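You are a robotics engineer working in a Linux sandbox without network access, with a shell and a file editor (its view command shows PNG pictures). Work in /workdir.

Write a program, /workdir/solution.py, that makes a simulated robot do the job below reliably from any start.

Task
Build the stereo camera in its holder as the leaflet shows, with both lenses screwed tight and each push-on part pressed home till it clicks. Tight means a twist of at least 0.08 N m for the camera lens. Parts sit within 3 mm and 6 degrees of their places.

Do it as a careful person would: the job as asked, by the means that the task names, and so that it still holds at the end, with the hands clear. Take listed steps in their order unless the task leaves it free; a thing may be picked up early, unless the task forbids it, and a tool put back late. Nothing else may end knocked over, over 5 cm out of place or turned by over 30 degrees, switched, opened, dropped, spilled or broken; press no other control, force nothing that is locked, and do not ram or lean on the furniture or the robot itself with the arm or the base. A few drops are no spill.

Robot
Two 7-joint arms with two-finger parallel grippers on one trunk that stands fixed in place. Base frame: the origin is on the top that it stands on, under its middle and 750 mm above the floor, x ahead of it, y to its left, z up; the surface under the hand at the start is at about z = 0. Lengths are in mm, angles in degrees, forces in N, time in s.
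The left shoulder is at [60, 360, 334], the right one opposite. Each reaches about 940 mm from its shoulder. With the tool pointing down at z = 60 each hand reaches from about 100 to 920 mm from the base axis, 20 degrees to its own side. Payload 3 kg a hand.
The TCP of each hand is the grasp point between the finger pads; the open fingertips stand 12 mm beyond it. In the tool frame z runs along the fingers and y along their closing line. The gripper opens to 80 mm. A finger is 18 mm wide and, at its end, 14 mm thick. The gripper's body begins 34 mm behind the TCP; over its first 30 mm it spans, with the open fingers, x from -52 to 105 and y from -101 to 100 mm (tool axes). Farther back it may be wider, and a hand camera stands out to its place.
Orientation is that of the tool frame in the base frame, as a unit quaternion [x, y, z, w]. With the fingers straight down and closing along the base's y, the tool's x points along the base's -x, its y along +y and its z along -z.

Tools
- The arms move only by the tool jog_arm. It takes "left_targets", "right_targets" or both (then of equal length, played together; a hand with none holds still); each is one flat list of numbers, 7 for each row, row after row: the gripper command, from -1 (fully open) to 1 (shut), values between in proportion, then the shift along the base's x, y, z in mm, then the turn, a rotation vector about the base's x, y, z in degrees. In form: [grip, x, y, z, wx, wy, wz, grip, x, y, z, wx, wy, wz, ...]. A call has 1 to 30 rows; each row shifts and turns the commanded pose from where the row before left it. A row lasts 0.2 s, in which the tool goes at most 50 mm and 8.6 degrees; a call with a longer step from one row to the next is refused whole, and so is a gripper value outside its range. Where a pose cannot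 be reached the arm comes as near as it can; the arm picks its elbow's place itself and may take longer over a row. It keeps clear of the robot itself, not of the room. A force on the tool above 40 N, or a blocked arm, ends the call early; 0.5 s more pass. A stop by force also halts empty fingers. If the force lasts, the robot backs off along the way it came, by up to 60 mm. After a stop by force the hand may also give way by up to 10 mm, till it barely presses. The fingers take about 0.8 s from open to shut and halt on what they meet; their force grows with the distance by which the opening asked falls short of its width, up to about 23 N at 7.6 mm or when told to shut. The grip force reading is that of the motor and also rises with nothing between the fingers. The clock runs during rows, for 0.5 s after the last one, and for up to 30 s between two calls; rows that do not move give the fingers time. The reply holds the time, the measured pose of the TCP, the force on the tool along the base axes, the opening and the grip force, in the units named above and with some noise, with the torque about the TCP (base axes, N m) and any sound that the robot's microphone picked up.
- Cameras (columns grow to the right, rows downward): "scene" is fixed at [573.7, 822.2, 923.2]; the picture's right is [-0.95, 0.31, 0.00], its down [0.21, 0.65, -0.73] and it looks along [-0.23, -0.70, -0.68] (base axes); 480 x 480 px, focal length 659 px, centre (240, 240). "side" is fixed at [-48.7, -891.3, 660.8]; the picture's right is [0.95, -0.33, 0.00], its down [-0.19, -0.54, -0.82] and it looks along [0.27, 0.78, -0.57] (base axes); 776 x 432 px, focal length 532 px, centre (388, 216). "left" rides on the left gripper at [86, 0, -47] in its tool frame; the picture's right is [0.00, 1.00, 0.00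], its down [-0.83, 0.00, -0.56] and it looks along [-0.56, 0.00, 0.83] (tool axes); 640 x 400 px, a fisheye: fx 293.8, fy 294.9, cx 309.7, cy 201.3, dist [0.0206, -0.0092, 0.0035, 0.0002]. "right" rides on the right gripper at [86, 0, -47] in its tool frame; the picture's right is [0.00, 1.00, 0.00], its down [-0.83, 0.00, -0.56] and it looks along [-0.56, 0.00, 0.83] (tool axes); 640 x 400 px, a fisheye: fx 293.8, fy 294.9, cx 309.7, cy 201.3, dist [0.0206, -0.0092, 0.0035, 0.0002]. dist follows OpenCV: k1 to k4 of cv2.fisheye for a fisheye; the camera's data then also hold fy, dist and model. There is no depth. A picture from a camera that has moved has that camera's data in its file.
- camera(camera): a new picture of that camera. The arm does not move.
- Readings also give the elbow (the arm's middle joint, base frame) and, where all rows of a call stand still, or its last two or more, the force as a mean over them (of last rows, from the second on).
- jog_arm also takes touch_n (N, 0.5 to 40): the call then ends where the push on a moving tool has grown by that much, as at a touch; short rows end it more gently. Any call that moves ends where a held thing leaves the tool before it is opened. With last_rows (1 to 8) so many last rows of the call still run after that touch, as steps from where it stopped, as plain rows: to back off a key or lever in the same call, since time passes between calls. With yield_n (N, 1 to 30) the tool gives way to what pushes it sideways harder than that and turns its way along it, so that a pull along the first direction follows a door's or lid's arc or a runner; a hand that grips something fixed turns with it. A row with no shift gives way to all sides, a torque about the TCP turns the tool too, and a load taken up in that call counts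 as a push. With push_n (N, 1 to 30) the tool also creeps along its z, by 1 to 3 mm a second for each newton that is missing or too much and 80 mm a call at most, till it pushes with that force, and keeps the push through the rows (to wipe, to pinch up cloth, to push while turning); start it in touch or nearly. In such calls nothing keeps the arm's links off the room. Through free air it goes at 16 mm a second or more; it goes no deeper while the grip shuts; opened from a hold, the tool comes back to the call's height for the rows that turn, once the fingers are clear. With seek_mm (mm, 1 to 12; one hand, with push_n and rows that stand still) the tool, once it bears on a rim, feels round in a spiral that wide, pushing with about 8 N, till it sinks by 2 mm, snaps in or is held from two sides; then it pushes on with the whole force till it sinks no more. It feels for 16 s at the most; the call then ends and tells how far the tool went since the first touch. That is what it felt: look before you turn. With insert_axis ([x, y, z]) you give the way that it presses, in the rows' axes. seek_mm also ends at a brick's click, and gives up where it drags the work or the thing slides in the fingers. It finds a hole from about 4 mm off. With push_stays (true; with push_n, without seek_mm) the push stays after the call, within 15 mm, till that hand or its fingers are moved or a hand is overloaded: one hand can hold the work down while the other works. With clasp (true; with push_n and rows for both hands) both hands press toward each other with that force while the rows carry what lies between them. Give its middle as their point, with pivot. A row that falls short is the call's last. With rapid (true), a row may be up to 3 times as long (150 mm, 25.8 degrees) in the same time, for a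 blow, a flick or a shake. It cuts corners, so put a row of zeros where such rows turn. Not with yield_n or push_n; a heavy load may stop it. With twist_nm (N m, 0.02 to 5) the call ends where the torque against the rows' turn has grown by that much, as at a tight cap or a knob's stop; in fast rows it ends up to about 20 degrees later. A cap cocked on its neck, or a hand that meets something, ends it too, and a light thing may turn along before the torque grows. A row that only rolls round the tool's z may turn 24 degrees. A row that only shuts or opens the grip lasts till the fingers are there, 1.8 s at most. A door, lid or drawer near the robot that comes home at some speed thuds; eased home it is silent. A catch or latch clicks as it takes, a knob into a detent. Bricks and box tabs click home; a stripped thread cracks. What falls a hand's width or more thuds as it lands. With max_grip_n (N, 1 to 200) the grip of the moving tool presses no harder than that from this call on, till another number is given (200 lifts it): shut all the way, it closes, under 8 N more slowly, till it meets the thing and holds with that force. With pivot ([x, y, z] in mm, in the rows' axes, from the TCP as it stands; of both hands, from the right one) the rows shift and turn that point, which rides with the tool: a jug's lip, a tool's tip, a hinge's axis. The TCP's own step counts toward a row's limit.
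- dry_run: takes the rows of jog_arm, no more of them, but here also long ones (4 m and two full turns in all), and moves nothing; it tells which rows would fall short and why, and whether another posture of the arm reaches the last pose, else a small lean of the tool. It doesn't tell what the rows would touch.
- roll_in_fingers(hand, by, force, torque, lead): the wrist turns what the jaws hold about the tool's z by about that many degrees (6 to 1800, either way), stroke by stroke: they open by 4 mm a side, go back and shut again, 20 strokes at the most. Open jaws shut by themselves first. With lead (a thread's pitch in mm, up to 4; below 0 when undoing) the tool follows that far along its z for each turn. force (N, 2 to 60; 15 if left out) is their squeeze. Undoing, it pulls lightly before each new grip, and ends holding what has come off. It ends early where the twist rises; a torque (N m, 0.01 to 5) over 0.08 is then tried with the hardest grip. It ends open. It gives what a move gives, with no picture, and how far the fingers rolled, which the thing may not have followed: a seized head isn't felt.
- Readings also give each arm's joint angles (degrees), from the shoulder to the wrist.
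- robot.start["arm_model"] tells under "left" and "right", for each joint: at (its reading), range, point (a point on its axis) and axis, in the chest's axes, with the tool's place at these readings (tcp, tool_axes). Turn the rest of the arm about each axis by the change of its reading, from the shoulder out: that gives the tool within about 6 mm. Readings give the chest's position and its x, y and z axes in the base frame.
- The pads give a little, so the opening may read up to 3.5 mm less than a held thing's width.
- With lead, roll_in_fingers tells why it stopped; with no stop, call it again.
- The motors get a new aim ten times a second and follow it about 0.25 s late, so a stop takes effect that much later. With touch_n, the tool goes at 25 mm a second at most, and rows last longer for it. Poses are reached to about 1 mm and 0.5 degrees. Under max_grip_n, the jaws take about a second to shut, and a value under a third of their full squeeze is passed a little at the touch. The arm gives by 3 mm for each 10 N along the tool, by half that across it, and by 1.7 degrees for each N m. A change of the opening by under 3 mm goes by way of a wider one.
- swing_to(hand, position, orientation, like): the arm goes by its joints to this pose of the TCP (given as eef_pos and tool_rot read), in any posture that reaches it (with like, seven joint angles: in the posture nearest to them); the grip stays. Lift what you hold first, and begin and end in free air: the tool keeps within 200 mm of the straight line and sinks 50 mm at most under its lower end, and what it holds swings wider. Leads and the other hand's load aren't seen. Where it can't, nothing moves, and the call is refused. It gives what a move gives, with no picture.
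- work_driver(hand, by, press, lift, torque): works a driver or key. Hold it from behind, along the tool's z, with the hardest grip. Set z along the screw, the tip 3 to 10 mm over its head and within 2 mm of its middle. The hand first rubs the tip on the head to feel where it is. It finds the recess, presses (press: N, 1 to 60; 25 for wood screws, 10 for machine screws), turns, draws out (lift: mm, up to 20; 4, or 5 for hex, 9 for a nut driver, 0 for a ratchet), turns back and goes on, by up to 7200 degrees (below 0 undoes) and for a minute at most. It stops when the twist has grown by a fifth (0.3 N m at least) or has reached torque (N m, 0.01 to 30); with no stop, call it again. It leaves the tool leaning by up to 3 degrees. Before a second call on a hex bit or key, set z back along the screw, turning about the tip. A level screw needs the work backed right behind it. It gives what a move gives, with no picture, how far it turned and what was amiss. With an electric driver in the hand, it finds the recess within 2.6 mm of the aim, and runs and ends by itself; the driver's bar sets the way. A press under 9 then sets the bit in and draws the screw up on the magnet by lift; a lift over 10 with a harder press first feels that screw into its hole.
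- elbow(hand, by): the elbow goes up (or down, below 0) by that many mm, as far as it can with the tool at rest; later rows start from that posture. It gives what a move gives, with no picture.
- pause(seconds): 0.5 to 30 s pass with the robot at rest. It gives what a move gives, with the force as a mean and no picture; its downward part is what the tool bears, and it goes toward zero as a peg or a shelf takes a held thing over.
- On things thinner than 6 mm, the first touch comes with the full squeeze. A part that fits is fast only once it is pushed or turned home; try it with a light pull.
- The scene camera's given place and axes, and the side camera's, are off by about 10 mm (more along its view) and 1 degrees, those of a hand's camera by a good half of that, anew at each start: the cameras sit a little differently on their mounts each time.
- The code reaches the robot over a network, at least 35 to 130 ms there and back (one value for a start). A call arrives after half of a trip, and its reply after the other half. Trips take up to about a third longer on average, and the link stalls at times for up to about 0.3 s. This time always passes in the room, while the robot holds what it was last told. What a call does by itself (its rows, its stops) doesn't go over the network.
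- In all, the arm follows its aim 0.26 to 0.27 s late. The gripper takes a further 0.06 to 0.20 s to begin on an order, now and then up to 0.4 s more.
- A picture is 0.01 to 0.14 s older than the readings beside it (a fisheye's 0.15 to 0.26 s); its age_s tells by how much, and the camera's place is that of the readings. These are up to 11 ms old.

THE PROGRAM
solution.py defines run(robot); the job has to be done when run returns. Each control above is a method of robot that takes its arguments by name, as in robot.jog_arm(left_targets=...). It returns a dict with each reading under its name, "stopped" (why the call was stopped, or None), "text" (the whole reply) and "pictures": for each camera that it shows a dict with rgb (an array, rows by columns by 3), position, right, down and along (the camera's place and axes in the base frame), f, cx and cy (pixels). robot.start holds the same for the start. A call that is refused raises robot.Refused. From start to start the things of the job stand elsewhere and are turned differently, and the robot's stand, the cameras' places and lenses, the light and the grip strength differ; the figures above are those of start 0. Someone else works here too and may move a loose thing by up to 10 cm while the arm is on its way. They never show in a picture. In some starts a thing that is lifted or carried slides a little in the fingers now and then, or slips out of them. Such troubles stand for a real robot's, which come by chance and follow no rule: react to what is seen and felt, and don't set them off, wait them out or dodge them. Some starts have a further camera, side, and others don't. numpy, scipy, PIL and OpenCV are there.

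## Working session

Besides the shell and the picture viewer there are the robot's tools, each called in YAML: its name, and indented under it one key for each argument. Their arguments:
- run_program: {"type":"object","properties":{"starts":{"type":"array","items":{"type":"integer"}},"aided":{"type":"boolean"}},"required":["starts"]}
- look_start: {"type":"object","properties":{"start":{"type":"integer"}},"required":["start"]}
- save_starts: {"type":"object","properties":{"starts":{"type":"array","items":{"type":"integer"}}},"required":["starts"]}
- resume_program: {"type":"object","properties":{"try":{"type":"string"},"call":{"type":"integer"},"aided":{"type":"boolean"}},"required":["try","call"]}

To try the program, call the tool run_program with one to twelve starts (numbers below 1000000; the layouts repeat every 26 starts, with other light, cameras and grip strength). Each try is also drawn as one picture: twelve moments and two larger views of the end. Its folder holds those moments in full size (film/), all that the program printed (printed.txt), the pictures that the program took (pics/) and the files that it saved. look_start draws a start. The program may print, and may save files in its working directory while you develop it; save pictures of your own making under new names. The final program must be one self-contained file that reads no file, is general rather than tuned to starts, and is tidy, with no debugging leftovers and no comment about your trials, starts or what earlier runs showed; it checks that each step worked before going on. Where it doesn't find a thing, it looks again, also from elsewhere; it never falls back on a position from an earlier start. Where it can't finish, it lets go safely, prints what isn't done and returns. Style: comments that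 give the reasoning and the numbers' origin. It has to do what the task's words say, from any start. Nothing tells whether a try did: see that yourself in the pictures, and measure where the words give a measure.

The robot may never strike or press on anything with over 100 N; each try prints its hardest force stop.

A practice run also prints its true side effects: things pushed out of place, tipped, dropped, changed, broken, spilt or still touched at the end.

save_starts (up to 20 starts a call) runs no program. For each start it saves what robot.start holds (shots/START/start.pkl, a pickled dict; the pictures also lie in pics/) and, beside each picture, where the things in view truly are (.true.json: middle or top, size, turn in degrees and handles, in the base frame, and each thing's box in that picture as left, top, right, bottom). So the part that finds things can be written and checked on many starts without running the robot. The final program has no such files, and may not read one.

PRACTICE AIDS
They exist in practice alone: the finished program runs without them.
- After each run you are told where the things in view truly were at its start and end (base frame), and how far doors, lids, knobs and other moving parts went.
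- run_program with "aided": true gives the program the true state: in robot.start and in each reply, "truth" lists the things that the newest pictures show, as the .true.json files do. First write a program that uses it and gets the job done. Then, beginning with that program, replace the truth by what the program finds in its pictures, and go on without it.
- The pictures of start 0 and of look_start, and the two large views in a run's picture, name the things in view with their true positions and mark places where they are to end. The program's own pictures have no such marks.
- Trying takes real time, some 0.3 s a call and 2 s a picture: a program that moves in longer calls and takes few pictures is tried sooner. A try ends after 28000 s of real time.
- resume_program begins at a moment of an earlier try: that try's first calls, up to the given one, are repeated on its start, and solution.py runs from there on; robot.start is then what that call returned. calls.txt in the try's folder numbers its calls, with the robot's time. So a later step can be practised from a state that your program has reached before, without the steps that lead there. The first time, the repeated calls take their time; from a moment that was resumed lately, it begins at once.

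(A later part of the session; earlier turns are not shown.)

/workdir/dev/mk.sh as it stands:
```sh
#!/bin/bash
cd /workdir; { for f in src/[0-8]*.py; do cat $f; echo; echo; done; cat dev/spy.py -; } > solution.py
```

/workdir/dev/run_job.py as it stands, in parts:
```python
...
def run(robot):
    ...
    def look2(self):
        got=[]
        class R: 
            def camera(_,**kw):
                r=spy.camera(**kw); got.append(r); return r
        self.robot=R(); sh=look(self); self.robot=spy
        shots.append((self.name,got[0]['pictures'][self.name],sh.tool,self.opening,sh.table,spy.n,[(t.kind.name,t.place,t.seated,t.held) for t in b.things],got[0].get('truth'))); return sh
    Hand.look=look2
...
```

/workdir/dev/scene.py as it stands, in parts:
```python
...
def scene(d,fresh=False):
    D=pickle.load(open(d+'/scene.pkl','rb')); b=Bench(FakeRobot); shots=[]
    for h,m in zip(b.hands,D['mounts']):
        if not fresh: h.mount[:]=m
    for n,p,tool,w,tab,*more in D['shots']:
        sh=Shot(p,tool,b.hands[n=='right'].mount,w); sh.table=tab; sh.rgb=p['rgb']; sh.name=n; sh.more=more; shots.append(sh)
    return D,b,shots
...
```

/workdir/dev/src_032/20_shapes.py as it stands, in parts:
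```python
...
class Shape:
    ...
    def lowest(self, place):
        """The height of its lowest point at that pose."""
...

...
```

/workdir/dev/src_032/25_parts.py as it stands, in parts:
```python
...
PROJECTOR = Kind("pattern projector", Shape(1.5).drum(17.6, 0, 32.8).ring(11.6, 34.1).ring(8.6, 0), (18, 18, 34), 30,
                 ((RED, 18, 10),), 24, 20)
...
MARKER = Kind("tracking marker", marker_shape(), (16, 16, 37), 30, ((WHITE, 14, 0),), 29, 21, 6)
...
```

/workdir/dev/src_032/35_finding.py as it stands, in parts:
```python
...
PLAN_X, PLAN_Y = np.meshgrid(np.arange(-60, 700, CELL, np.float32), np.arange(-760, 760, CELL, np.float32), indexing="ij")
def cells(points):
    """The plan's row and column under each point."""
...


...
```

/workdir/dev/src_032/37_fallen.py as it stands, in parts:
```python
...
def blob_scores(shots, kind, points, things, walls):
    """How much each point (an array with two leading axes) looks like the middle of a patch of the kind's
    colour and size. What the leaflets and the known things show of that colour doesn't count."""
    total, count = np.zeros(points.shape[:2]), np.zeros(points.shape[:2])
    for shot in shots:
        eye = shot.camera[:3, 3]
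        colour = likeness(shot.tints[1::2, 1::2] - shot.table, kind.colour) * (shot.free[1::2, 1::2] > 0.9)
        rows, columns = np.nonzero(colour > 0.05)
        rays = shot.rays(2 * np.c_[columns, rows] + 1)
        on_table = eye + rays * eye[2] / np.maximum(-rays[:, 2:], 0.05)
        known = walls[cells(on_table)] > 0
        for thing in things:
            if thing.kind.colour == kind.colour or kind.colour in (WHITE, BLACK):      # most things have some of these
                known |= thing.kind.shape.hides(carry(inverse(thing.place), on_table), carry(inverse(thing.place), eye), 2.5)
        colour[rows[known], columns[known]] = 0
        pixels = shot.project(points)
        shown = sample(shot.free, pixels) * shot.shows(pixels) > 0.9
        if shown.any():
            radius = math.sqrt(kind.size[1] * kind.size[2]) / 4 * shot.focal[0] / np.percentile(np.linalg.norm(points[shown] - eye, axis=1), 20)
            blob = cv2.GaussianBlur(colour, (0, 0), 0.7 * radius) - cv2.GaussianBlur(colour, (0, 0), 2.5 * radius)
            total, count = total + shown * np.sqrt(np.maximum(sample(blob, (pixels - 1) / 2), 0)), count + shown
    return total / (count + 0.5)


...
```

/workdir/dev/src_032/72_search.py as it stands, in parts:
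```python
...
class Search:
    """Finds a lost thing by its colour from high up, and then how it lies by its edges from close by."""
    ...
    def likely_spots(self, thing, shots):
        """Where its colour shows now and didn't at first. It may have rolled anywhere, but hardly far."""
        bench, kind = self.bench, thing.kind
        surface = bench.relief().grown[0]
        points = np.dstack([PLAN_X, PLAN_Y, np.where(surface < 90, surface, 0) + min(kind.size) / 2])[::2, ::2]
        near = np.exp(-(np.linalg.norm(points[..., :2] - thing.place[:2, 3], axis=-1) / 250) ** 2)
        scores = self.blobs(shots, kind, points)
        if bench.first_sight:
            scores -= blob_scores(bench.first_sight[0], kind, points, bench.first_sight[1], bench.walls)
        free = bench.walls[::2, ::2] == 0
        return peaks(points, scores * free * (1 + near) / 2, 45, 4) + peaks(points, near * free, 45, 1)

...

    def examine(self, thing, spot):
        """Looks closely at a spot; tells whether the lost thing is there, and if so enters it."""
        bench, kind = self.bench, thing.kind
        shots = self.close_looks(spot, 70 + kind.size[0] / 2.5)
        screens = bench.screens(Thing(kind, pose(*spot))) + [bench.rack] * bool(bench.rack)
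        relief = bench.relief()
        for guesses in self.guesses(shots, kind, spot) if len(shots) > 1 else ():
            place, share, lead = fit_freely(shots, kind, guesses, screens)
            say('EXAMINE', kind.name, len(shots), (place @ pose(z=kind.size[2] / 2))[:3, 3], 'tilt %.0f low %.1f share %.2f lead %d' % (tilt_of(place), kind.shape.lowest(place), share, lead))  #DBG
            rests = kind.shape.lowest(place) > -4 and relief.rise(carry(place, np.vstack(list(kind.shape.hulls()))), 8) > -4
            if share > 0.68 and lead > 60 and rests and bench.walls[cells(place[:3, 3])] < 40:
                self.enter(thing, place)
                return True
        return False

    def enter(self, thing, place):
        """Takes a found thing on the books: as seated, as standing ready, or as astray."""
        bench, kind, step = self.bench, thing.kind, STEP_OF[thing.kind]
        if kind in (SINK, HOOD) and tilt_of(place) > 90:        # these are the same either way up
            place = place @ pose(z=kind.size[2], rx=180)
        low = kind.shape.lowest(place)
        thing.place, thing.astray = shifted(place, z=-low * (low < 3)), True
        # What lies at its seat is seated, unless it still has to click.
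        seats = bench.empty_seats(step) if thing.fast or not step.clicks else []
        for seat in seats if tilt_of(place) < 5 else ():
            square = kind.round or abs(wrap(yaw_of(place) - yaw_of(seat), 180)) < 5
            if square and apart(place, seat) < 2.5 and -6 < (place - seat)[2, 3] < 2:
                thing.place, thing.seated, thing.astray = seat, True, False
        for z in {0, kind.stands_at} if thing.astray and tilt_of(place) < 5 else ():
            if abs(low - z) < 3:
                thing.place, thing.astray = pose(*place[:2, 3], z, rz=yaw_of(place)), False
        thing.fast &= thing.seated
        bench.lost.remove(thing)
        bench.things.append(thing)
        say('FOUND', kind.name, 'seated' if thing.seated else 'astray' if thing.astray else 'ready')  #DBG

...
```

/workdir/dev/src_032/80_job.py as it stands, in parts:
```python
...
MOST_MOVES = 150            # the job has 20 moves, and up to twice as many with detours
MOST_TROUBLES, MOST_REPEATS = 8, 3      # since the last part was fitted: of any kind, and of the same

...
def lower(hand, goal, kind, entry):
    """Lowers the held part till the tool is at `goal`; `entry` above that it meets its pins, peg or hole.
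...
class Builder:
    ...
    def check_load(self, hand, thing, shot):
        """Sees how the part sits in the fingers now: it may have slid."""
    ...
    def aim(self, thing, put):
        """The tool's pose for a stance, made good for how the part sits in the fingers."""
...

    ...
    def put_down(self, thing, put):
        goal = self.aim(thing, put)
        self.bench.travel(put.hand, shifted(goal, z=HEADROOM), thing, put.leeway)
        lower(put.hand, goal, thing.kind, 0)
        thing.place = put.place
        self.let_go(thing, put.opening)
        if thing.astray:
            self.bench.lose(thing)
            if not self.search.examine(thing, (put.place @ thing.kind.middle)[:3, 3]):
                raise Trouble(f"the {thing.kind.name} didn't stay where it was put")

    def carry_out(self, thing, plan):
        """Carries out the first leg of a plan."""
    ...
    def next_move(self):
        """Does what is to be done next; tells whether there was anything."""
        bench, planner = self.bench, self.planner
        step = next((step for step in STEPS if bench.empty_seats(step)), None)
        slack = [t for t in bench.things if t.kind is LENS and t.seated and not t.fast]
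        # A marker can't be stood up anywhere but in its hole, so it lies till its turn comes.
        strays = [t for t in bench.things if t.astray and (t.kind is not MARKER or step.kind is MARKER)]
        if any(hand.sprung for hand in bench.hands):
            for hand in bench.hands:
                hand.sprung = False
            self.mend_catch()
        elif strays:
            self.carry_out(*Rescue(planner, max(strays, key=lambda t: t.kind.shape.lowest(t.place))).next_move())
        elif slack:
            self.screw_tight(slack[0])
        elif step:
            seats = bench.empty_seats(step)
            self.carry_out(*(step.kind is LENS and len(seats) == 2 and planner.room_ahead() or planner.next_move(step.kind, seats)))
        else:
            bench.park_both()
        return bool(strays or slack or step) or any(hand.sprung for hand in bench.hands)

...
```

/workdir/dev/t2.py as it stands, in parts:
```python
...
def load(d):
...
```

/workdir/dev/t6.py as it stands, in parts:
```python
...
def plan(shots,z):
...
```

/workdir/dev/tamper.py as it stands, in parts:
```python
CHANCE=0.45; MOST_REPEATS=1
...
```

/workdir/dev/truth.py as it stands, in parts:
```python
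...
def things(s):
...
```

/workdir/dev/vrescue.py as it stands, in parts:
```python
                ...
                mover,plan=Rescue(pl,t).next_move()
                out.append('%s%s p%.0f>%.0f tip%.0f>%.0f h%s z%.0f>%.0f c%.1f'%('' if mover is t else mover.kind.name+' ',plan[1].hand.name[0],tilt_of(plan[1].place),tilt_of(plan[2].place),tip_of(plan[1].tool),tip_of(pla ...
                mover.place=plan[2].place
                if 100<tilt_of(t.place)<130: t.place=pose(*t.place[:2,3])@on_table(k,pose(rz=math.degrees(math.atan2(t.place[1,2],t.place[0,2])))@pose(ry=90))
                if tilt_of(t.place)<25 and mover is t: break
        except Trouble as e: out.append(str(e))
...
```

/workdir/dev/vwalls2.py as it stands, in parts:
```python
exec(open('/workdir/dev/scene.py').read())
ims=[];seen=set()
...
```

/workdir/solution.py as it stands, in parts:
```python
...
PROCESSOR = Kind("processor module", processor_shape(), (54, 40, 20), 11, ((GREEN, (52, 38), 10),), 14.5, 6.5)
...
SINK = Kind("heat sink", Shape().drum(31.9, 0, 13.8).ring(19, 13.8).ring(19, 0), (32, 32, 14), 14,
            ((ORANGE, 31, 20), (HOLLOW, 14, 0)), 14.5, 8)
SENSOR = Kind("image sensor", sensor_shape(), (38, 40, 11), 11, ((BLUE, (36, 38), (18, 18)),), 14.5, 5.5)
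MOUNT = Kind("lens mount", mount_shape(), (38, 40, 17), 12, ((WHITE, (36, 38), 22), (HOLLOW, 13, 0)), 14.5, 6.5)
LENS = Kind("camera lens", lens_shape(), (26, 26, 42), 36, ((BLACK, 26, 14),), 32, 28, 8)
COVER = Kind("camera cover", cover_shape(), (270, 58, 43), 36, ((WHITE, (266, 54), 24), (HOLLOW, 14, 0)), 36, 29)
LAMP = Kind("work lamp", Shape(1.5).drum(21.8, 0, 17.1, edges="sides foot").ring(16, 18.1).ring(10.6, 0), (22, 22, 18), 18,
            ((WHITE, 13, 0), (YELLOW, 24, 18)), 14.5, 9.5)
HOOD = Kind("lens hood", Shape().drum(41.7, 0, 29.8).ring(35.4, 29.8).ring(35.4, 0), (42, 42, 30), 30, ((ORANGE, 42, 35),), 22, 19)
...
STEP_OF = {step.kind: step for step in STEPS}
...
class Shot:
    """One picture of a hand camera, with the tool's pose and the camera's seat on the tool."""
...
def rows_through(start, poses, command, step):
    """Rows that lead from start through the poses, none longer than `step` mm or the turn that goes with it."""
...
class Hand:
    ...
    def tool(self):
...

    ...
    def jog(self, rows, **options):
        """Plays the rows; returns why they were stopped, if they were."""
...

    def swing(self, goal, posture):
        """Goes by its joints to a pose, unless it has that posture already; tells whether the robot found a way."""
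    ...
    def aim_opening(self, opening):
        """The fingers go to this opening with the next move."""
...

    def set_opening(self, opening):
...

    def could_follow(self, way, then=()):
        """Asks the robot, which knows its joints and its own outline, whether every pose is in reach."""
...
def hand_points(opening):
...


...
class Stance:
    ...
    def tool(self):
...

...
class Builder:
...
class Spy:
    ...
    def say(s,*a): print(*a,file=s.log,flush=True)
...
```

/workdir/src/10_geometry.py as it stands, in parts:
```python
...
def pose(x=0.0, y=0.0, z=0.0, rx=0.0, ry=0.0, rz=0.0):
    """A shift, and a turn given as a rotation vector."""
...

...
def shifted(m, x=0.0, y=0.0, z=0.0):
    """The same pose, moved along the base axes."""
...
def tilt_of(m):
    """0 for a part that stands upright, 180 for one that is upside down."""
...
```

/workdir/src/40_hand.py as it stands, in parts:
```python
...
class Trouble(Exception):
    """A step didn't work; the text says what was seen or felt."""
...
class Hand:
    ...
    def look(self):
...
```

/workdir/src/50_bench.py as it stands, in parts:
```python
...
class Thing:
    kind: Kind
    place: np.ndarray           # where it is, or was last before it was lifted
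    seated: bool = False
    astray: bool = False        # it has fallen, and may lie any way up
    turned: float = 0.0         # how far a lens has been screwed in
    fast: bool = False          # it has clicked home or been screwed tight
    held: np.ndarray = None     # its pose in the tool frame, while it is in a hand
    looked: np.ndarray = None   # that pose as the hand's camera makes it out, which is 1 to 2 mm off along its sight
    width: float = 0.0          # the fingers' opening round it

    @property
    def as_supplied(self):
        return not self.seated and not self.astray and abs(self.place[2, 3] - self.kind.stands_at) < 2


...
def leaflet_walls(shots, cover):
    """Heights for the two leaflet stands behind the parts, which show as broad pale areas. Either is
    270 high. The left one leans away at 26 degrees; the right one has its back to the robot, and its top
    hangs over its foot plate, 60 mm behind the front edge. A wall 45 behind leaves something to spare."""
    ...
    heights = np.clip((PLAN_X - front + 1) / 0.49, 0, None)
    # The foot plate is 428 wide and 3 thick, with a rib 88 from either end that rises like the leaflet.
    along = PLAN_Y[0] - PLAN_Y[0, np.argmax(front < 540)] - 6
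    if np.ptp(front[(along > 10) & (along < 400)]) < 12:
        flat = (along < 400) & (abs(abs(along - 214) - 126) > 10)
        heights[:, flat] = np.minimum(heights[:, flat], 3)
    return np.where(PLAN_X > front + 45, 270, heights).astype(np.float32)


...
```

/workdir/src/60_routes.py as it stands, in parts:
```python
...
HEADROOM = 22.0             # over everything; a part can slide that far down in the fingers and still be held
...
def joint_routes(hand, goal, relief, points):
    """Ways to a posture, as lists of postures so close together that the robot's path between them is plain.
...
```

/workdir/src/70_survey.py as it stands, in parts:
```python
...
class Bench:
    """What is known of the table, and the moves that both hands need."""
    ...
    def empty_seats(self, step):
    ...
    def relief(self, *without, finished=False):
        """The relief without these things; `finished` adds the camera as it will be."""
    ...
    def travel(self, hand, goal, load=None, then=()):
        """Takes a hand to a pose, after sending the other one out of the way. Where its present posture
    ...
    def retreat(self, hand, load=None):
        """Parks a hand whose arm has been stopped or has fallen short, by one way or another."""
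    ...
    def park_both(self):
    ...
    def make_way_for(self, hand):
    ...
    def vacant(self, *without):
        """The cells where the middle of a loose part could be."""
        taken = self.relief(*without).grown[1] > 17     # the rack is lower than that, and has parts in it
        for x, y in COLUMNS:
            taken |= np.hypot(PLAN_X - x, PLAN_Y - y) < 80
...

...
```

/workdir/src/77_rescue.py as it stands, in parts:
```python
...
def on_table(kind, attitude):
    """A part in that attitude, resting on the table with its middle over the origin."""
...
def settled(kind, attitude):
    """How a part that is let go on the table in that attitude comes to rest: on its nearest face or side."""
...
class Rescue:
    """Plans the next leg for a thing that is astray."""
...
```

View /workdir/v/m.png

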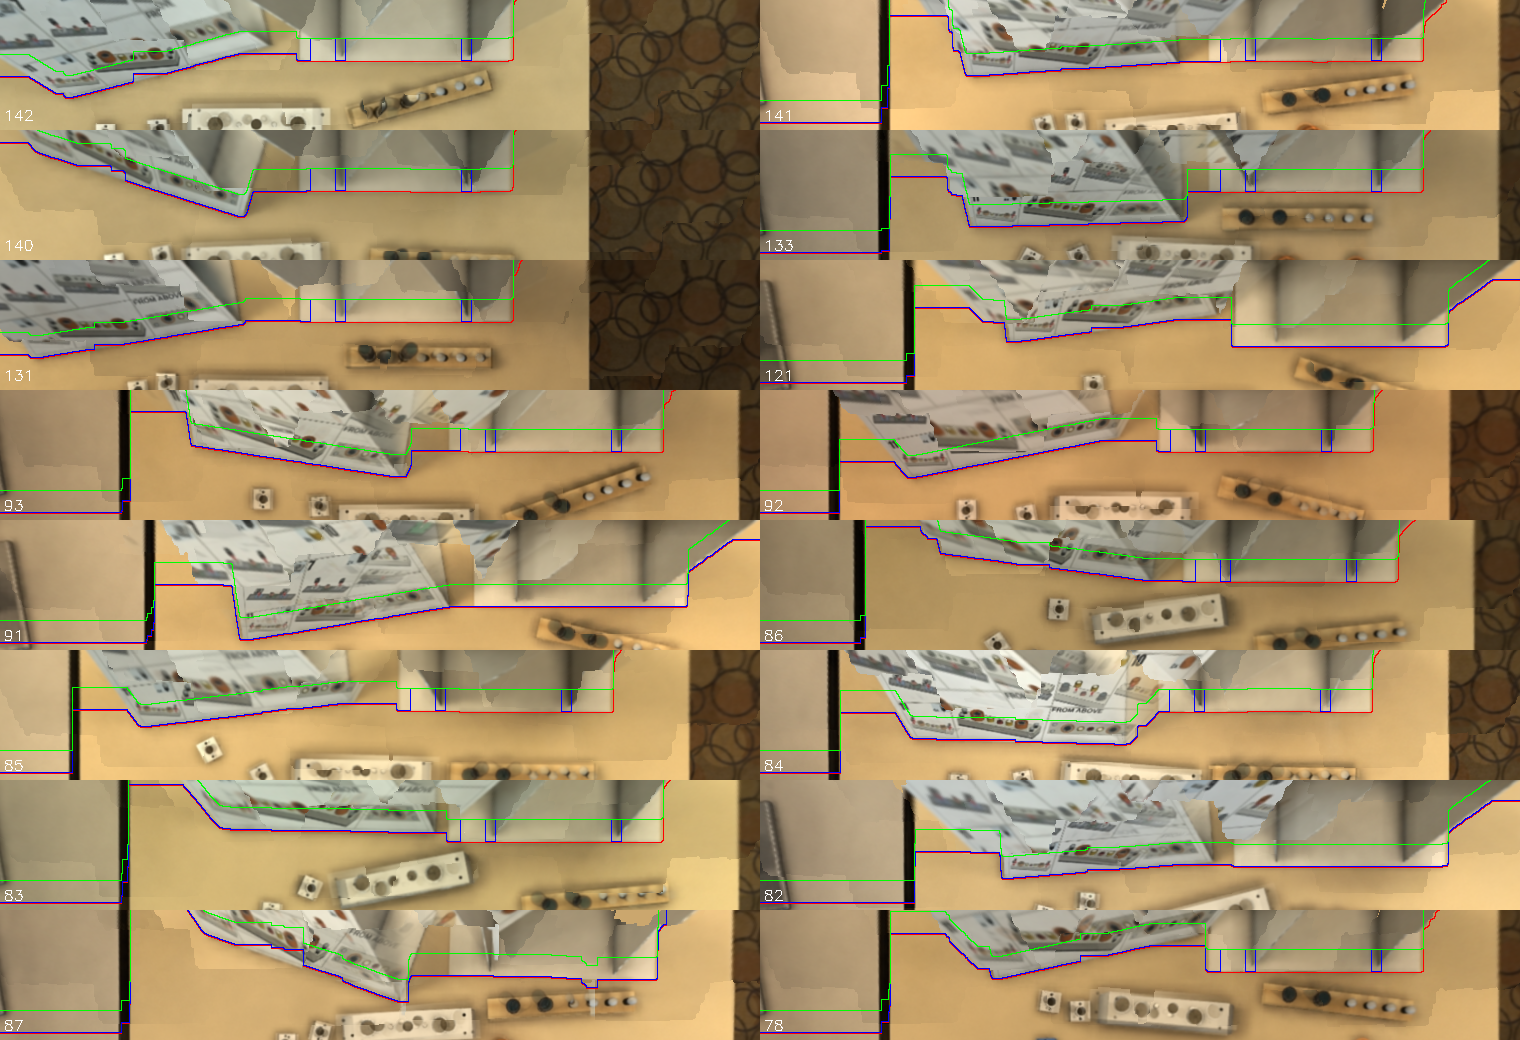

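```bash
cd /workdir; python - <<'E'
def sub(f,a,b):
    s=open(f).read(); assert s.count(a)==1,(f,a,s.count(a)); open(f,'w').write(s.replace(a,b))
sub('src/50_bench.py','''    along = PLAN_Y[0] - PLAN_Y[0, np.argmax(front < 540)] - 6
    if np.ptp(front[(along > 10) & (along < 400)]) < 12:
        flat = (along < 400) & (abs(abs(along - 214) - 126) > 10)
        heights[:, flat] = np.minimum(heights[:, flat], 3)
''','''    straight = abs(front - np.median(front[np.argmax(front < 540):][:200])) < 8
    along = PLAN_Y[0] - PLAN_Y[0, np.argmax(straight)] - 6
    if straight[(along > 0) & (along < 428)].mean() > 0.85:
        flat = straight & (along < 428) & (abs(abs(along - 214) - 126) > 10)
        heights[:, flat] = np.minimum(heights[:, flat], 3)
''')
sub('src/37_fallen.py','known = walls[cells(on_table)] > 0','known = walls[cells(on_table)] > 5')
sub('src/72_search.py','free = bench.walls[::2, ::2] == 0','free = bench.walls[::2, ::2] < 5')
sub('src/72_search.py','''    def examine(self, thing, spot):
        """Looks closely at a spot; tells whether the lost thing is there, and if so enters it."""''','''    def examine(self, thing, spot, laid=False):
        """Looks closely at a spot; tells whether the lost thing is there, and if so enters it.
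        If a hand has laid it there, which end is which is better known from that than from its looks."""''')
sub('src/72_search.py','''                self.enter(thing, place)
''','''                if laid and kind is PROJECTOR and abs(place[2, 2]) < 0.5 and place[:3, 2] @ thing.place[:3, 2] < -0.5:
                    place = place @ pose(z=kind.size[2] - 1, rx=180)
                self.enter(thing, place)
''')
sub('src/80_job.py','''        goal = self.aim(thing, put)
        self.bench.travel(put.hand, shifted(goal, z=HEADROOM), thing, put.leeway)
        lower(put.hand, goal, thing.kind, 0)
''','''        self.bench.travel(put.hand, shifted(self.aim(thing, put), z=HEADROOM + 8), thing, put.leeway)
        self.check_load(put.hand, thing, put.hand.look())
        lower(put.hand, self.aim(thing, put), thing.kind, 0)
''')
sub('src/80_job.py','(put.place @ thing.kind.middle)[:3, 3]):','(put.place @ thing.kind.middle)[:3, 3], laid=True):')
sub('src/80_job.py','''            self.carry_out(*Rescue(planner, max(strays, key=lambda t: t.kind.shape.lowest(t.place))).next_move())
''','''            stray = max(strays, key=lambda t: t.kind.shape.lowest(t.place))
            stray.legs += 1
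            if stray.legs > MOST_LEGS:
                raise Trouble(f"the fallen {stray.kind.name} can't be brought to stand")
            self.carry_out(*Rescue(planner, stray).next_move())
''')
sub('src/80_job.py','''MOST_TROUBLES, MOST_REPEATS''','''MOST_LEGS = 12              # to stand a fallen part up; three are enough if nothing goes wrong
MOST_TROUBLES, MOST_REPEATS''')
sub('src/50_bench.py','''    turned: float''','''    legs: int = 0               # the tries to stand it up
    turned: float''')
E
python dev/vwalls2.py; python - <<'E'
s=open('/workdir/dev/vrescue.py').read()
s=s.replace("""                if 100<tilt_of(t.place)<130: t.place=pose(*t.place[:2,3])@on_table(k,pose(rz=math.degrees(math.atan2(t.place[1,2],t.place[0,2])))@pose(ry=90))
""","""                if mover is t and not(k is MARKER and tilt_of(t.place)<1): t.place=pose(*(t.place@k.middle)[:2,3])@settled(k,t.place)
""").replace("plan[0]))","plan[0])+' (%d,%d)'%tuple(plan[2].place[:2,3]))")
open('/workdir/dev/vrescue.py','w').write(s)
E
(timeout 560 python dev/vrescue.py 029_start133 1 > /tmp/a.txt 2>&1 &  timeout 560 python dev/vrescue.py 029_start131 2 > /tmp/b.txt 2>&1; wait); cat /tmp/a.txt /tmp/b.txt
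```

```text
/workdir/runs/029_start132 KeyError('mounts')
/workdir/runs/028_start117 KeyError('mounts')
/workdir/runs/028_start102 KeyError('mounts')
/workdir/runs/023_start80 IndexError('list index out of range')
16
or module 90 [135. 158.] r p90>90 tip-25>-25 hR z32>32 c13.9 (304,179) | r p90>20 tip-30>40 h z38>20 c6.2 (138,-166) 3s
or module 180 [ 86. 161.] r p180>90 tip-35>55 h z17>39 c16.1 (311,102) | r p90>20 tip-15>55 h z44>22 c6.1 (100,107) 4s
projector 90 [222. 214.] r p90>90 tip15>15 hR z19>19 c13.0 (295,181) | r p90>0 tip-30>60 h z16>29 c5.9 (164,112) 2s
projector 180 [247. 197.] r p180>115 tip40>-25 h z23>18 c18.1 (300,156) | l p90>0 tip-35>55 h z17>26 c5.8 (182,164) 3s
heat sink 90 [116. 221.] l p90>90 tip46>46 hR z20>20 c19.1 (306,163) | r p90>20 tip40>-30 h z20>19 c7.8 (355,308) 2s
ge sensor 90 [295. 253.] r p90>20 tip-15>55 h z37>23 c10.9 (171,172) 0s
ge sensor 180 [254. 244.] r p180>90 tip-25>65 h z16>34 c17.3 (306,99) | r p90>20 tip-15>55 h z26>22 c6.7 (99,106) 4s
ens mount 90 [350. 258.] l p90>90 tip15>15 hR z19>19 c13.7 (287,191) | r p90>20 tip-25>45 h z32>19 c6.3 (269,124) 3s
ens mount 180 [277. 163.] l p180>90 tip46>-44 h z16>35 c16.1 (306,255) | r p90>20 tip-25>45 h z32>19 c5.8 (269,124) 4s
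mera lens 90 [ 436. -156.] camera cover l p0>0 tip15>15 h z43>43 c9.7 (340,118) | l p90>90 tip-0>-0 hR z22>22 c19.9 (354,-139) | r p90>0 tip-30>60 h z18>30 c5.2 (188,112) 4s
mera lens 180 [ 428. -158.] l p180>115 tip-15>50 h z37>25 c17.8 (313,272) | r p90>0 tip-25>65 h z18>33 c4.5 (142,64) 3s
era cover 4 [364. -93.] l p4>0 tip15>11 h z37>29 c1.6 (268,186) 1s
work lamp 90 [  63. -238.] no hand can stand the fallen work lamp up 0s
work lamp 180 [  75. -263.] no hand can stand the fallen work lamp up 1s
lens hood 90 [ 318. -296.] l p90>20 tip-15>55 h z31>22 c12.0 (264,173) 0s
ng marker 87 [ 466. -397.] r p87>87 tip-15>-15 hR z19>19 c21.1 (322,166) | r p90>0 tip-15>75 h z17>75 c6.1 (266,11) 1s
ng marker 87 [ 471. -474.] r p87>87 tip-15>-15 hR z19>19 c20.4 (291,175) | r p90>0 tip-25>65 h z16>75 c5.9 (266,11) 1s
ng marker 87 [ 394. -481.] r p87>0 tip-0>87 h z15>72 c6.7 (266,11) 0s
or module 90 [187. 384.] l p90>90 tip52>52 hR z31>31 c18.8 (281,-204) | l p90>20 tip30>-40 h z45>28 c6.5 (293,-275) 3s
or module 180 [108. 454.] no hand can stand the fallen processor module up 1s
projector 90 [223. 610.] l p90>0 tip-35>55 h z17>23 c6.4 (106,-82) 0s
projector 180 [216. 616.] l p180>115 tip40>-25 h z17>18 c16.5 (394,-288) | r p90>0 tip-35>55 h z17>29 c6.1 (284,-214) 3s
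heat sink 90 [124. 522.] l p90>90 tip40>40 hR z20>20 c16.0 (278,-220) | l p90>20 tip-35>35 h z20>19 c7.4 (197,-94) 2s
ge sensor 90 [321. 560.] l p90>90 tip-0>-0 hR z17>17 c12.4 (351,-294) | l p90>20 tip-25>45 h z32>19 c6.0 (182,-107) 3s
ge sensor 180 [330. 554.] l p180>90 tip-30>60 h z16>34 c17.7 (337,-18) | l p90>20 tip-25>45 h z32>19 c6.6 (182,-107) 3s
ens mount 90 [325. 505.] l p90>90 tip15>15 hR z19>19 c13.0 (290,-286) | l p90>20 tip-25>45 h z32>19 c6.0 (183,-108) 3s
ens mount 180 [306. 430.] l p180>90 tip-35>55 h z17>25 c18.8 (288,-214) | l p90>20 tip-15>55 h z26>22 c7.8 (183,-108) 2s
mera lens 90 [366.  49.] l p90>90 tip-0>-0 hR z22>22 c12.3 (360,-20) | r p90>0 tip-25>65 h z18>33 c4.6 (152,-122) 2s
mera lens 180 [379.  20.] r p180>115 tip-15>50 h z31>22 c15.8 (307,-286) | l p90>0 tip-25>65 h z18>33 c4.5 (108,-88) 3s
era cover 4 [350. 240.] r p4>0 tip-0>4 h z35>27 c1.7 (376,236) 1s
work lamp 90 [225. -21.] l p90>90 tip-0>-0 hR z17>17 c16.5 (345,-234) | l p90>20 tip-25>45 h z16>20 c6.8 (191,-114) 3s
work lamp 180 [131. -10.] l p180>115 tip46>-19 h z18>20 c19.8 (349,-276) | r p90>20 tip-25>45 h z16>20 c7.5 (134,-96) 3s
lens hood 90 [258. -41.] r p90>0 tip-35>55 h z23>24 c4.9 (232,-90) 1s
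ng marker 87 [ 390. -146.] l p87>0 tip-25>62 h z16>75 c5.9 (266,68) 0s
ng marker 87 [458. -98.] r p87>87 tip-15>-15 hR z19>19 c16.7 (327,-120) | l p90>0 tip-15>75 h z17>75 c6.1 (266,68) 2s
ng marker 87 [ 451. -129.] r p87>87 tip-0>-0 hR z17>17 c17.2 (263,-81) | l p90>0 tip-25>65 h z16>75 c6.1 (266,68) 2s
```

View /workdir/v/m.png

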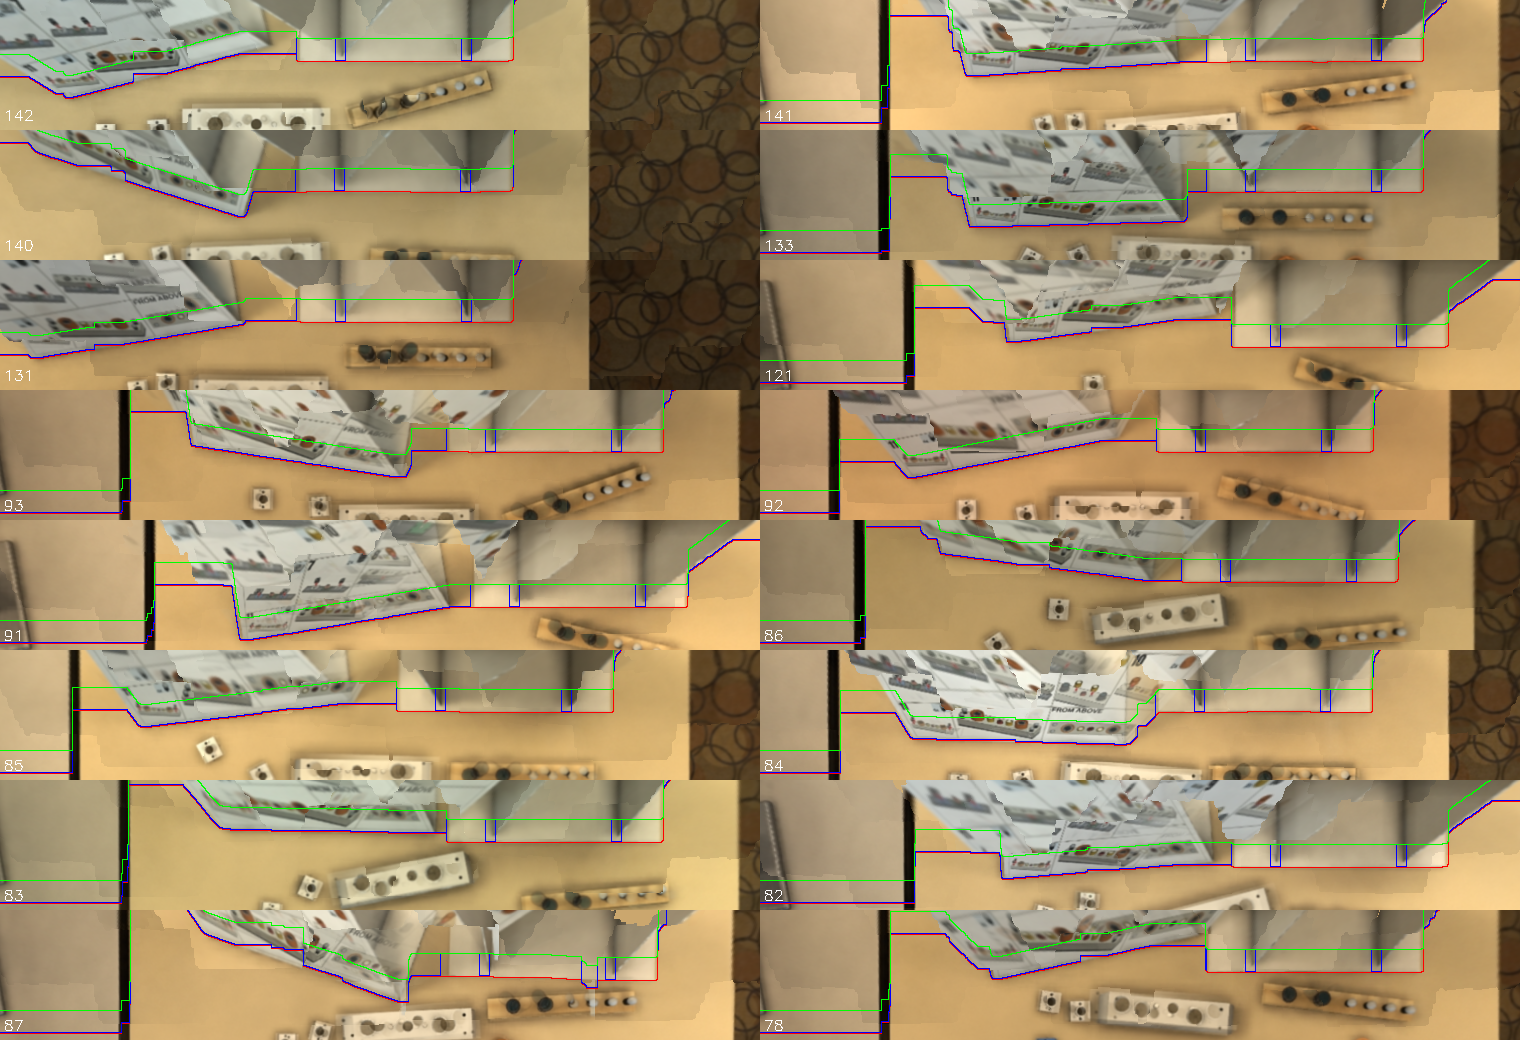

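```bash
cd /workdir; python - <<'E'
def sub(f,a,b):
    s=open(f).read(); assert s.count(a)==1,(f,a,s.count(a)); open(f,'w').write(s.replace(a,b))
sub('src/70_survey.py','''        taken = self.relief(*without).grown[1] > 17     # the rack is lower than that, and has parts in it
''','''        taken = (self.relief(*without).grown[1] > 17) | (self.walls > 0)      # the rack is under 17, and has parts in it
''')
sub('src/72_search.py','''        low = kind.shape.lowest(place)
        thing.place, thing.astray = shifted(place, z=-low * (low < 3)), True
''','''        low, bare = kind.shape.lowest(place), bench.walls[cells(place[:3, 3])] == 0
        thing.place, thing.astray = shifted(place, z=-low * (bare and low < 3)), True
''')
sub('src/72_search.py','if thing.astray and tilt_of(place) < 5 else ()','if thing.astray and bare and tilt_of(place) < 5 else ()')
sub('dev/run_job.py',"shots.append((self.name,got[0]['pictures'][self.name],","p=dict(got[0]['pictures'][self.name]); p['rgb']=cv2.imencode('.jpg',p['rgb'],[1,96,cv2.IMWRITE_JPEG_SAMPLING_FACTOR,cv2.IMWRITE_JPEG_SAMPLING_FACTOR_444])[1]; shots.append((self.name,p,")
sub('dev/scene.py',"        sh=Shot(p,","        if p['rgb'].ndim<3: p['rgb']=cv2.imdecode(p['rgb'],1)\n        sh=Shot(p,")
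open('dev/tamper.py','w').write('''CHANCE=0.7; MOST_REPEATS=2; LIMIT=1700
def tamper(B,spy):
    import os
    n=int(os.getcwd().split('start')[-1]); rng=np.random.default_rng(n); b=B.bench; travel=Bench.travel; count={}
    skip=SKIP(n); empty=Bench.empty_seats
    Bench.empty_seats=lambda self,step: [] if step.kind in skip else empty(self,step)
    def travel2(self,hand,goal,load=None,then=()):
        if time.time()-spy.t0>LIMIT: raise RuntimeError('time')
        if load and load.kind in DROPS(n) and not load.astray and count.get(load.kind,0)<len(STEP_OF[load.kind].seats) and B.stance is not B.pick:
            count[load.kind]=count.get(load.kind,0)+1
            if rng.random()<CHANCE:
                self.make_way_for(hand)
                way=next((w for w in self.way(hand,goal,load,low_routes) if hand.could_follow(w,then)),None)
                if way:
                    rows=rows_through(hand.tool,way,hand.command,45.)
                    i=min(len(rows)-1,rng.integers(1,5) if rng.random()<.75 else rng.integers(1,len(rows))); hand.aim_opening(load.width+8)
                    hand.jog(rows[:i]+[[hand.command,*r[1:]] for r in rows[i:i+3]]); hand.set_opening(0)
                    say('DROP',load.kind.name,'row',i,len(rows),'from',load.place[:2,3],'hand',hand.tool[:3,3])
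                    raise Trouble('dropped %s %d'%(load.kind.name,spy.n))
        return travel(self,hand,goal,load,then)
    Bench.travel=travel2
    def write_off(t):
        say('STRAY WRITTEN OFF',t.kind.name); t.place=b.empty_seats(STEP_OF[t.kind])[0]; t.seated,t.astray=True,False
    find=Search.find_lost
    def find2(self,shots):
        try: find(self,shots)
        except Trouble as e:
            t=b.lost[0]
            if t.kind not in (LAMP,HOOD,MARKER,SINK) or 'to be found' not in str(e): raise
            say('STRAY NOT FOUND'); b.lost.remove(t); write_off(t); b.things.append(t); find2(self,shots)
    Search.find_lost=find2
    if WIND(n):
        nm=Builder.next_move
        def nm2(self):
            Builder.next_move=nm; b.park_both()
            for h,q in ((b.hands[1],[150,12,-97,141,163,-32,-97]),(b.hands[0],[-156,76,151,105,-46,139,67])):
                say('WIND',[h.swing(j) for j in joint_routes(h,np.array(q,float),b.relief(),hand_points(40))[0]],h.joints); b.retreat(h); say('UNWOUND',h.joints)
            return True
        Builder.next_move=nm2
EARLY=(PROCESSOR,PROJECTOR,SINK,SENSOR,MOUNT,LENS)
''')
open('dev/mode.py','w').write('''SKIP=lambda n: EARLY+((LAMP,HOOD) if n%2 else (MARKER,))
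DROPS=lambda n: (MARKER,) if n%2 else (COVER,LAMP,HOOD)
WIND=lambda n: n==208
''')
E
cat dev/tamper.py dev/mode.py dev/run_job.py | dev/mk.sh; python -m py_compile solution.py
```

```text
(no output)
```

run_program:
  starts: [208,209,210,211]
  aided: true

```text
start 208: the program ran to its end; ended at 612 s after 349 calls; force stops 0; side effects: none; picture: runs/033_start208/film.png
truly, at the start (base frame, mm): heat sink middle [93.0, 113.0, 7.0], turned -83.0 degrees; image sensor middle [318.0, 108.0, 6.0], turned -102.0 degrees; lens mount middle [416.0, 123.0, 9.0], turned -89.0 degrees; image sensor middle [342.0, 186.0, 6.0], turned -89.0 degrees; lens mount middle [434.0, 181.0, 9.0], turned -98.0 degrees; tracking marker middle [430.0, -411.0, 25.0], turned -97.0 degrees; tracking marker middle [426.0, -447.0, 25.0], turned -97.0 degrees; tracking marker middle [422.0, -483.0, 25.0], turned -97.0 degrees; tracking marker middle [418.0, -519.0, 25.0], turned -97.0 degrees; processor module middle [226.0, 110.0, 10.0], turned -108.0 degrees; pattern projector middle [142.0, 258.0, 17.0], turned -117.0 degrees; camera lens middle [444.0, -297.0, 29.0], turned -97.0 degrees; camera lens middle [437.0, -357.0, 29.0], turned -97.0 degrees; camera cover middle [411.0, -52.0, 22.0], turned -95.0 degrees; lens hood middle [300.0, -329.0, 15.0], turned -84.0 degrees; work lamp middle [327.0, -252.0, 9.0], turned -98.0 degrees
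truly, at the end (base frame, mm): heat sink middle [93.0, 113.0, 7.0], turned -83.0 degrees; image sensor middle [318.0, 108.0, 6.0], turned -102.0 degrees; lens mount middle [416.0, 123.0, 9.0], turned -89.0 degrees; image sensor middle [342.0, 186.0, 6.0], turned -89.0 degrees; lens mount middle [434.0, 181.0, 9.0], turned -98.0 degrees; tracking marker middle [430.0, -411.0, 25.0], turned -97.0 degrees; tracking marker middle [426.0, -447.0, 25.0], turned -97.0 degrees; tracking marker middle [422.0, -483.0, 25.0], turned -97.0 degrees; tracking marker middle [418.0, -519.0, 25.0], turned -97.0 degrees; processor module middle [226.0, 110.0, 10.0], turned -108.0 degrees; pattern projector middle [142.0, 258.0, 17.0], turned -117.0 degrees; camera lens middle [444.0, -297.0, 29.0], turned -97.0 degrees; camera lens middle [437.0, -357.0, 29.0], turned -97.0 degrees; camera cover middle [250.0, -110.0, 42.0], turned -90.0 degrees; lens hood middle [250.0, -185.0, 71.0], turned -85.0 degrees; work lamp middle [250.0, -142.0, 65.0], turned 167.0 degrees
Trouble: dropped work lamp 135.

start 209: the program ran to its end; ended at 719 s after 393 calls; force stops 0; side effects: none; picture: runs/033_start209/film.png
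truly, at the start (base frame, mm): heat sink middle [135.0, 547.0, 7.0], turned -96.0 degrees; image sensor middle [259.0, 432.0, 6.0], turned -91.0 degrees; lens mount middle [372.0, 424.0, 9.0], turned -93.0 degrees; image sensor middle [325.0, 544.0, 6.0], turned -84.0 degrees; lens mount middle [356.0, 482.0, 9.0], turned -83.0 degrees; tracking marker middle [422.0, -100.0, 25.0], turned -90.0 degrees; tracking marker middle [422.0, -136.0, 25.0], turned -90.0 degrees; tracking marker middle [422.0, -172.0, 25.0], turned -90.0 degrees; tracking marker middle [422.0, -208.0, 25.0], turned -90.0 degrees; processor module middle [181.0, 400.0, 10.0], turned -126.0 degrees; pattern projector middle [234.0, 587.0, 17.0], turned -67.0 degrees; camera lens middle [422.0, 15.0, 29.0], turned -90.0 degrees; camera lens middle [422.0, -45.0, 29.0], turned -90.0 degrees; camera cover middle [350.0, 237.0, 22.0], turned -91.0 degrees; lens hood middle [157.0, 53.0, 15.0], turned -87.0 degrees; work lamp middle [154.0, -29.0, 9.0], turned -86.0 degrees
truly, at the end (base frame, mm): heat sink middle [135.0, 547.0, 7.0], turned -96.0 degrees; image sensor middle [259.0, 432.0, 6.0], turned -91.0 degrees; lens mount middle [372.0, 424.0, 9.0], turned -93.0 degrees; image sensor middle [325.0, 544.0, 6.0], turned -84.0 degrees; lens mount middle [356.0, 482.0, 9.0], turned -83.0 degrees; tracking marker middle [233.0, 69.0, 65.0], turned -106.0 degrees; tracking marker middle [267.0, 69.0, 65.0], turned -45.0 degrees; tracking marker middle [233.0, 312.0, 65.0], turned 90.0 degrees; tracking marker middle [267.0, 312.0, 65.0], turned 76.0 degrees; processor module middle [181.0, 400.0, 10.0], turned -126.0 degrees; pattern projector middle [234.0, 587.0, 17.0], turned -67.0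 degrees; camera lens middle [422.0, 16.0, 29.0], turned -90.0 degrees; camera lens middle [422.0, -44.0, 29.0], turned -90.0 degrees; camera cover middle [250.0, 190.0, 42.0], turned -90.0 degrees; lens hood middle [157.0, 53.0, 15.0], turned -87.0 degrees; work lamp middle [154.0, -29.0, 9.0], turned -86.0 degrees
Trouble: dropped tracking marker 90.
Trouble: dropped tracking marker 192.
Trouble: the tracking marker is no longer where it was.

start 210: the program ran to its end; ended at 692 s after 374 calls; force stops 0; side effects: none; picture: runs/033_start210/film.png
truly, at the start (base frame, mm): heat sink middle [283.0, 266.0, 7.0], turned -114.0 degrees; image sensor middle [212.0, 137.0, 6.0], turned -59.0 degrees; lens mount middle [377.0, 152.0, 9.0], turned -92.0 degrees; image sensor middle [283.0, 168.0, 6.0], turned -98.0 degrees; lens mount middle [353.0, 263.0, 9.0], turned -66.0 degrees; tracking marker middle [405.0, -383.0, 25.0], turned -94.0 degrees; tracking marker middle [403.0, -419.0, 25.0], turned -94.0 degrees; tracking marker middle [400.0, -455.0, 25.0], turned -94.0 degrees; tracking marker middle [397.0, -491.0, 25.0], turned -94.0 degrees; processor module middle [99.0, 100.0, 10.0], turned -60.0 degrees; pattern projector middle [160.0, 245.0, 17.0], turned -117.0 degrees; camera lens middle [414.0, -269.0, 29.0], turned -94.0 degrees; camera lens middle [409.0, -329.0, 29.0], turned -94.0 degrees; camera cover middle [353.0, -52.0, 22.0], turned -82.0 degrees; lens hood middle [270.0, -341.0, 15.0], turned -70.0 degrees; work lamp middle [346.0, -288.0, 9.0], turned -69.0 degrees
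truly, at the end (base frame, mm): heat sink middle [283.0, 266.0, 7.0], turned -114.0 degrees; image sensor middle [212.0, 137.0, 6.0], turned -59.0 degrees; lens mount middle [377.0, 152.0, 9.0], turned -92.0 degrees; image sensor middle [283.0, 168.0, 6.0], turned -98.0 degrees; lens mount middle [353.0, 263.0, 9.0], turned -66.0 degrees; tracking marker middle [405.0, -383.0, 25.0], turned -94.0 degrees; tracking marker middle [403.0, -419.0, 25.0], turned -94.0 degrees; tracking marker middle [400.0, -455.0, 25.0], turned -94.0 degrees; tracking marker middle [397.0, -491.0, 25.0], turned -94.0 degrees; processor module middle [99.0, 100.0, 10.0], turned -60.0 degrees; pattern projector middle [160.0, 245.0, 17.0], turned -117.0 degrees; camera lens middle [414.0, -269.0, 29.0], turned -94.0 degrees; camera lens middle [409.0, -329.0, 29.0], turned -94.0 degrees; camera cover middle [250.0, -110.0, 42.0], turned -90.0 degrees; lens hood middle [250.0, -185.0, 71.0], turned -28.0 degrees; work lamp middle [250.0, -142.0, 65.0], turned -160.0 degrees
Trouble: dropped work lamp 85.
Trouble: dropped work lamp 130.
Trouble: dropped lens hood 243.
Trouble: dropped lens hood 291.

start 211: the program ran to its end; ended at 569 s after 297 calls; force stops 0; side effects: none; picture: runs/033_start211/film.png
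truly, at the start (base frame, mm): heat sink middle [140.0, 227.0, 7.0], turned -69.0 degrees; image sensor middle [251.0, 126.0, 6.0], turned -114.0 degrees; lens mount middle [365.0, 120.0, 9.0], turned -68.0 degrees; image sensor middle [279.0, 252.0, 6.0], turned -83.0 degrees; lens mount middle [359.0, 219.0, 9.0], turned -118.0 degrees; tracking marker middle [439.0, -335.0, 25.0], turned -90.0 degrees; tracking marker middle [439.0, -371.0, 25.0], turned -90.0 degrees; tracking marker middle [439.0, -407.0, 25.0], turned -90.0 degrees; tracking marker middle [439.0, -443.0, 25.0], turned -90.0 degrees; processor module middle [127.0, 134.0, 10.0], turned -64.0 degrees; pattern projector middle [240.0, 197.0, 17.0], turned -56.0 degrees; camera lens middle [440.0, -220.0, 29.0], turned -90.0 degrees; camera lens middle [440.0, -280.0, 29.0], turned -90.0 degrees; camera cover middle [363.0, -91.0, 22.0], turned -92.0 degrees; lens hood middle [346.0, -293.0, 15.0], turned -68.0 degrees; work lamp middle [112.0, -242.0, 9.0], turned -69.0 degrees
truly, at the end (base frame, mm): heat sink middle [140.0, 227.0, 7.0], turned -69.0 degrees; image sensor middle [251.0, 126.0, 6.0], turned -114.0 degrees; lens mount middle [365.0, 120.0, 9.0], turned -68.0 degrees; image sensor middle [279.0, 252.0, 6.0], turned -83.0 degrees; lens mount middle [359.0, 219.0, 9.0], turned -118.0 degrees; tracking marker middle [347.0, -293.0, 9.0], turned -143.0 degrees; tracking marker middle [234.0, 11.0, 65.0], turned 130.0 degrees; tracking marker middle [267.0, 11.0, 65.0], turned -75.0 degrees; tracking marker middle [233.0, -231.0, 65.0], turned 45.0 degrees; processor module middle [127.0, 134.0, 10.0], turned -64.0 degrees; pattern projector middle [240.0, 197.0, 17.0], turned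 -56.0 degrees; camera lens middle [439.0, -220.0, 29.0], turned -90.0 degrees; camera lens middle [439.0, -280.0, 29.0], turned -90.0 degrees; camera cover middle [250.0, -110.0, 42.0], turned -90.0 degrees; lens hood middle [347.0, -293.0, 15.0], turned -68.0 degrees; work lamp middle [112.0, -242.0, 9.0], turned -69.0 degrees
Trouble: dropped tracking marker 90.
Trouble: dropped tracking marker 186.
```

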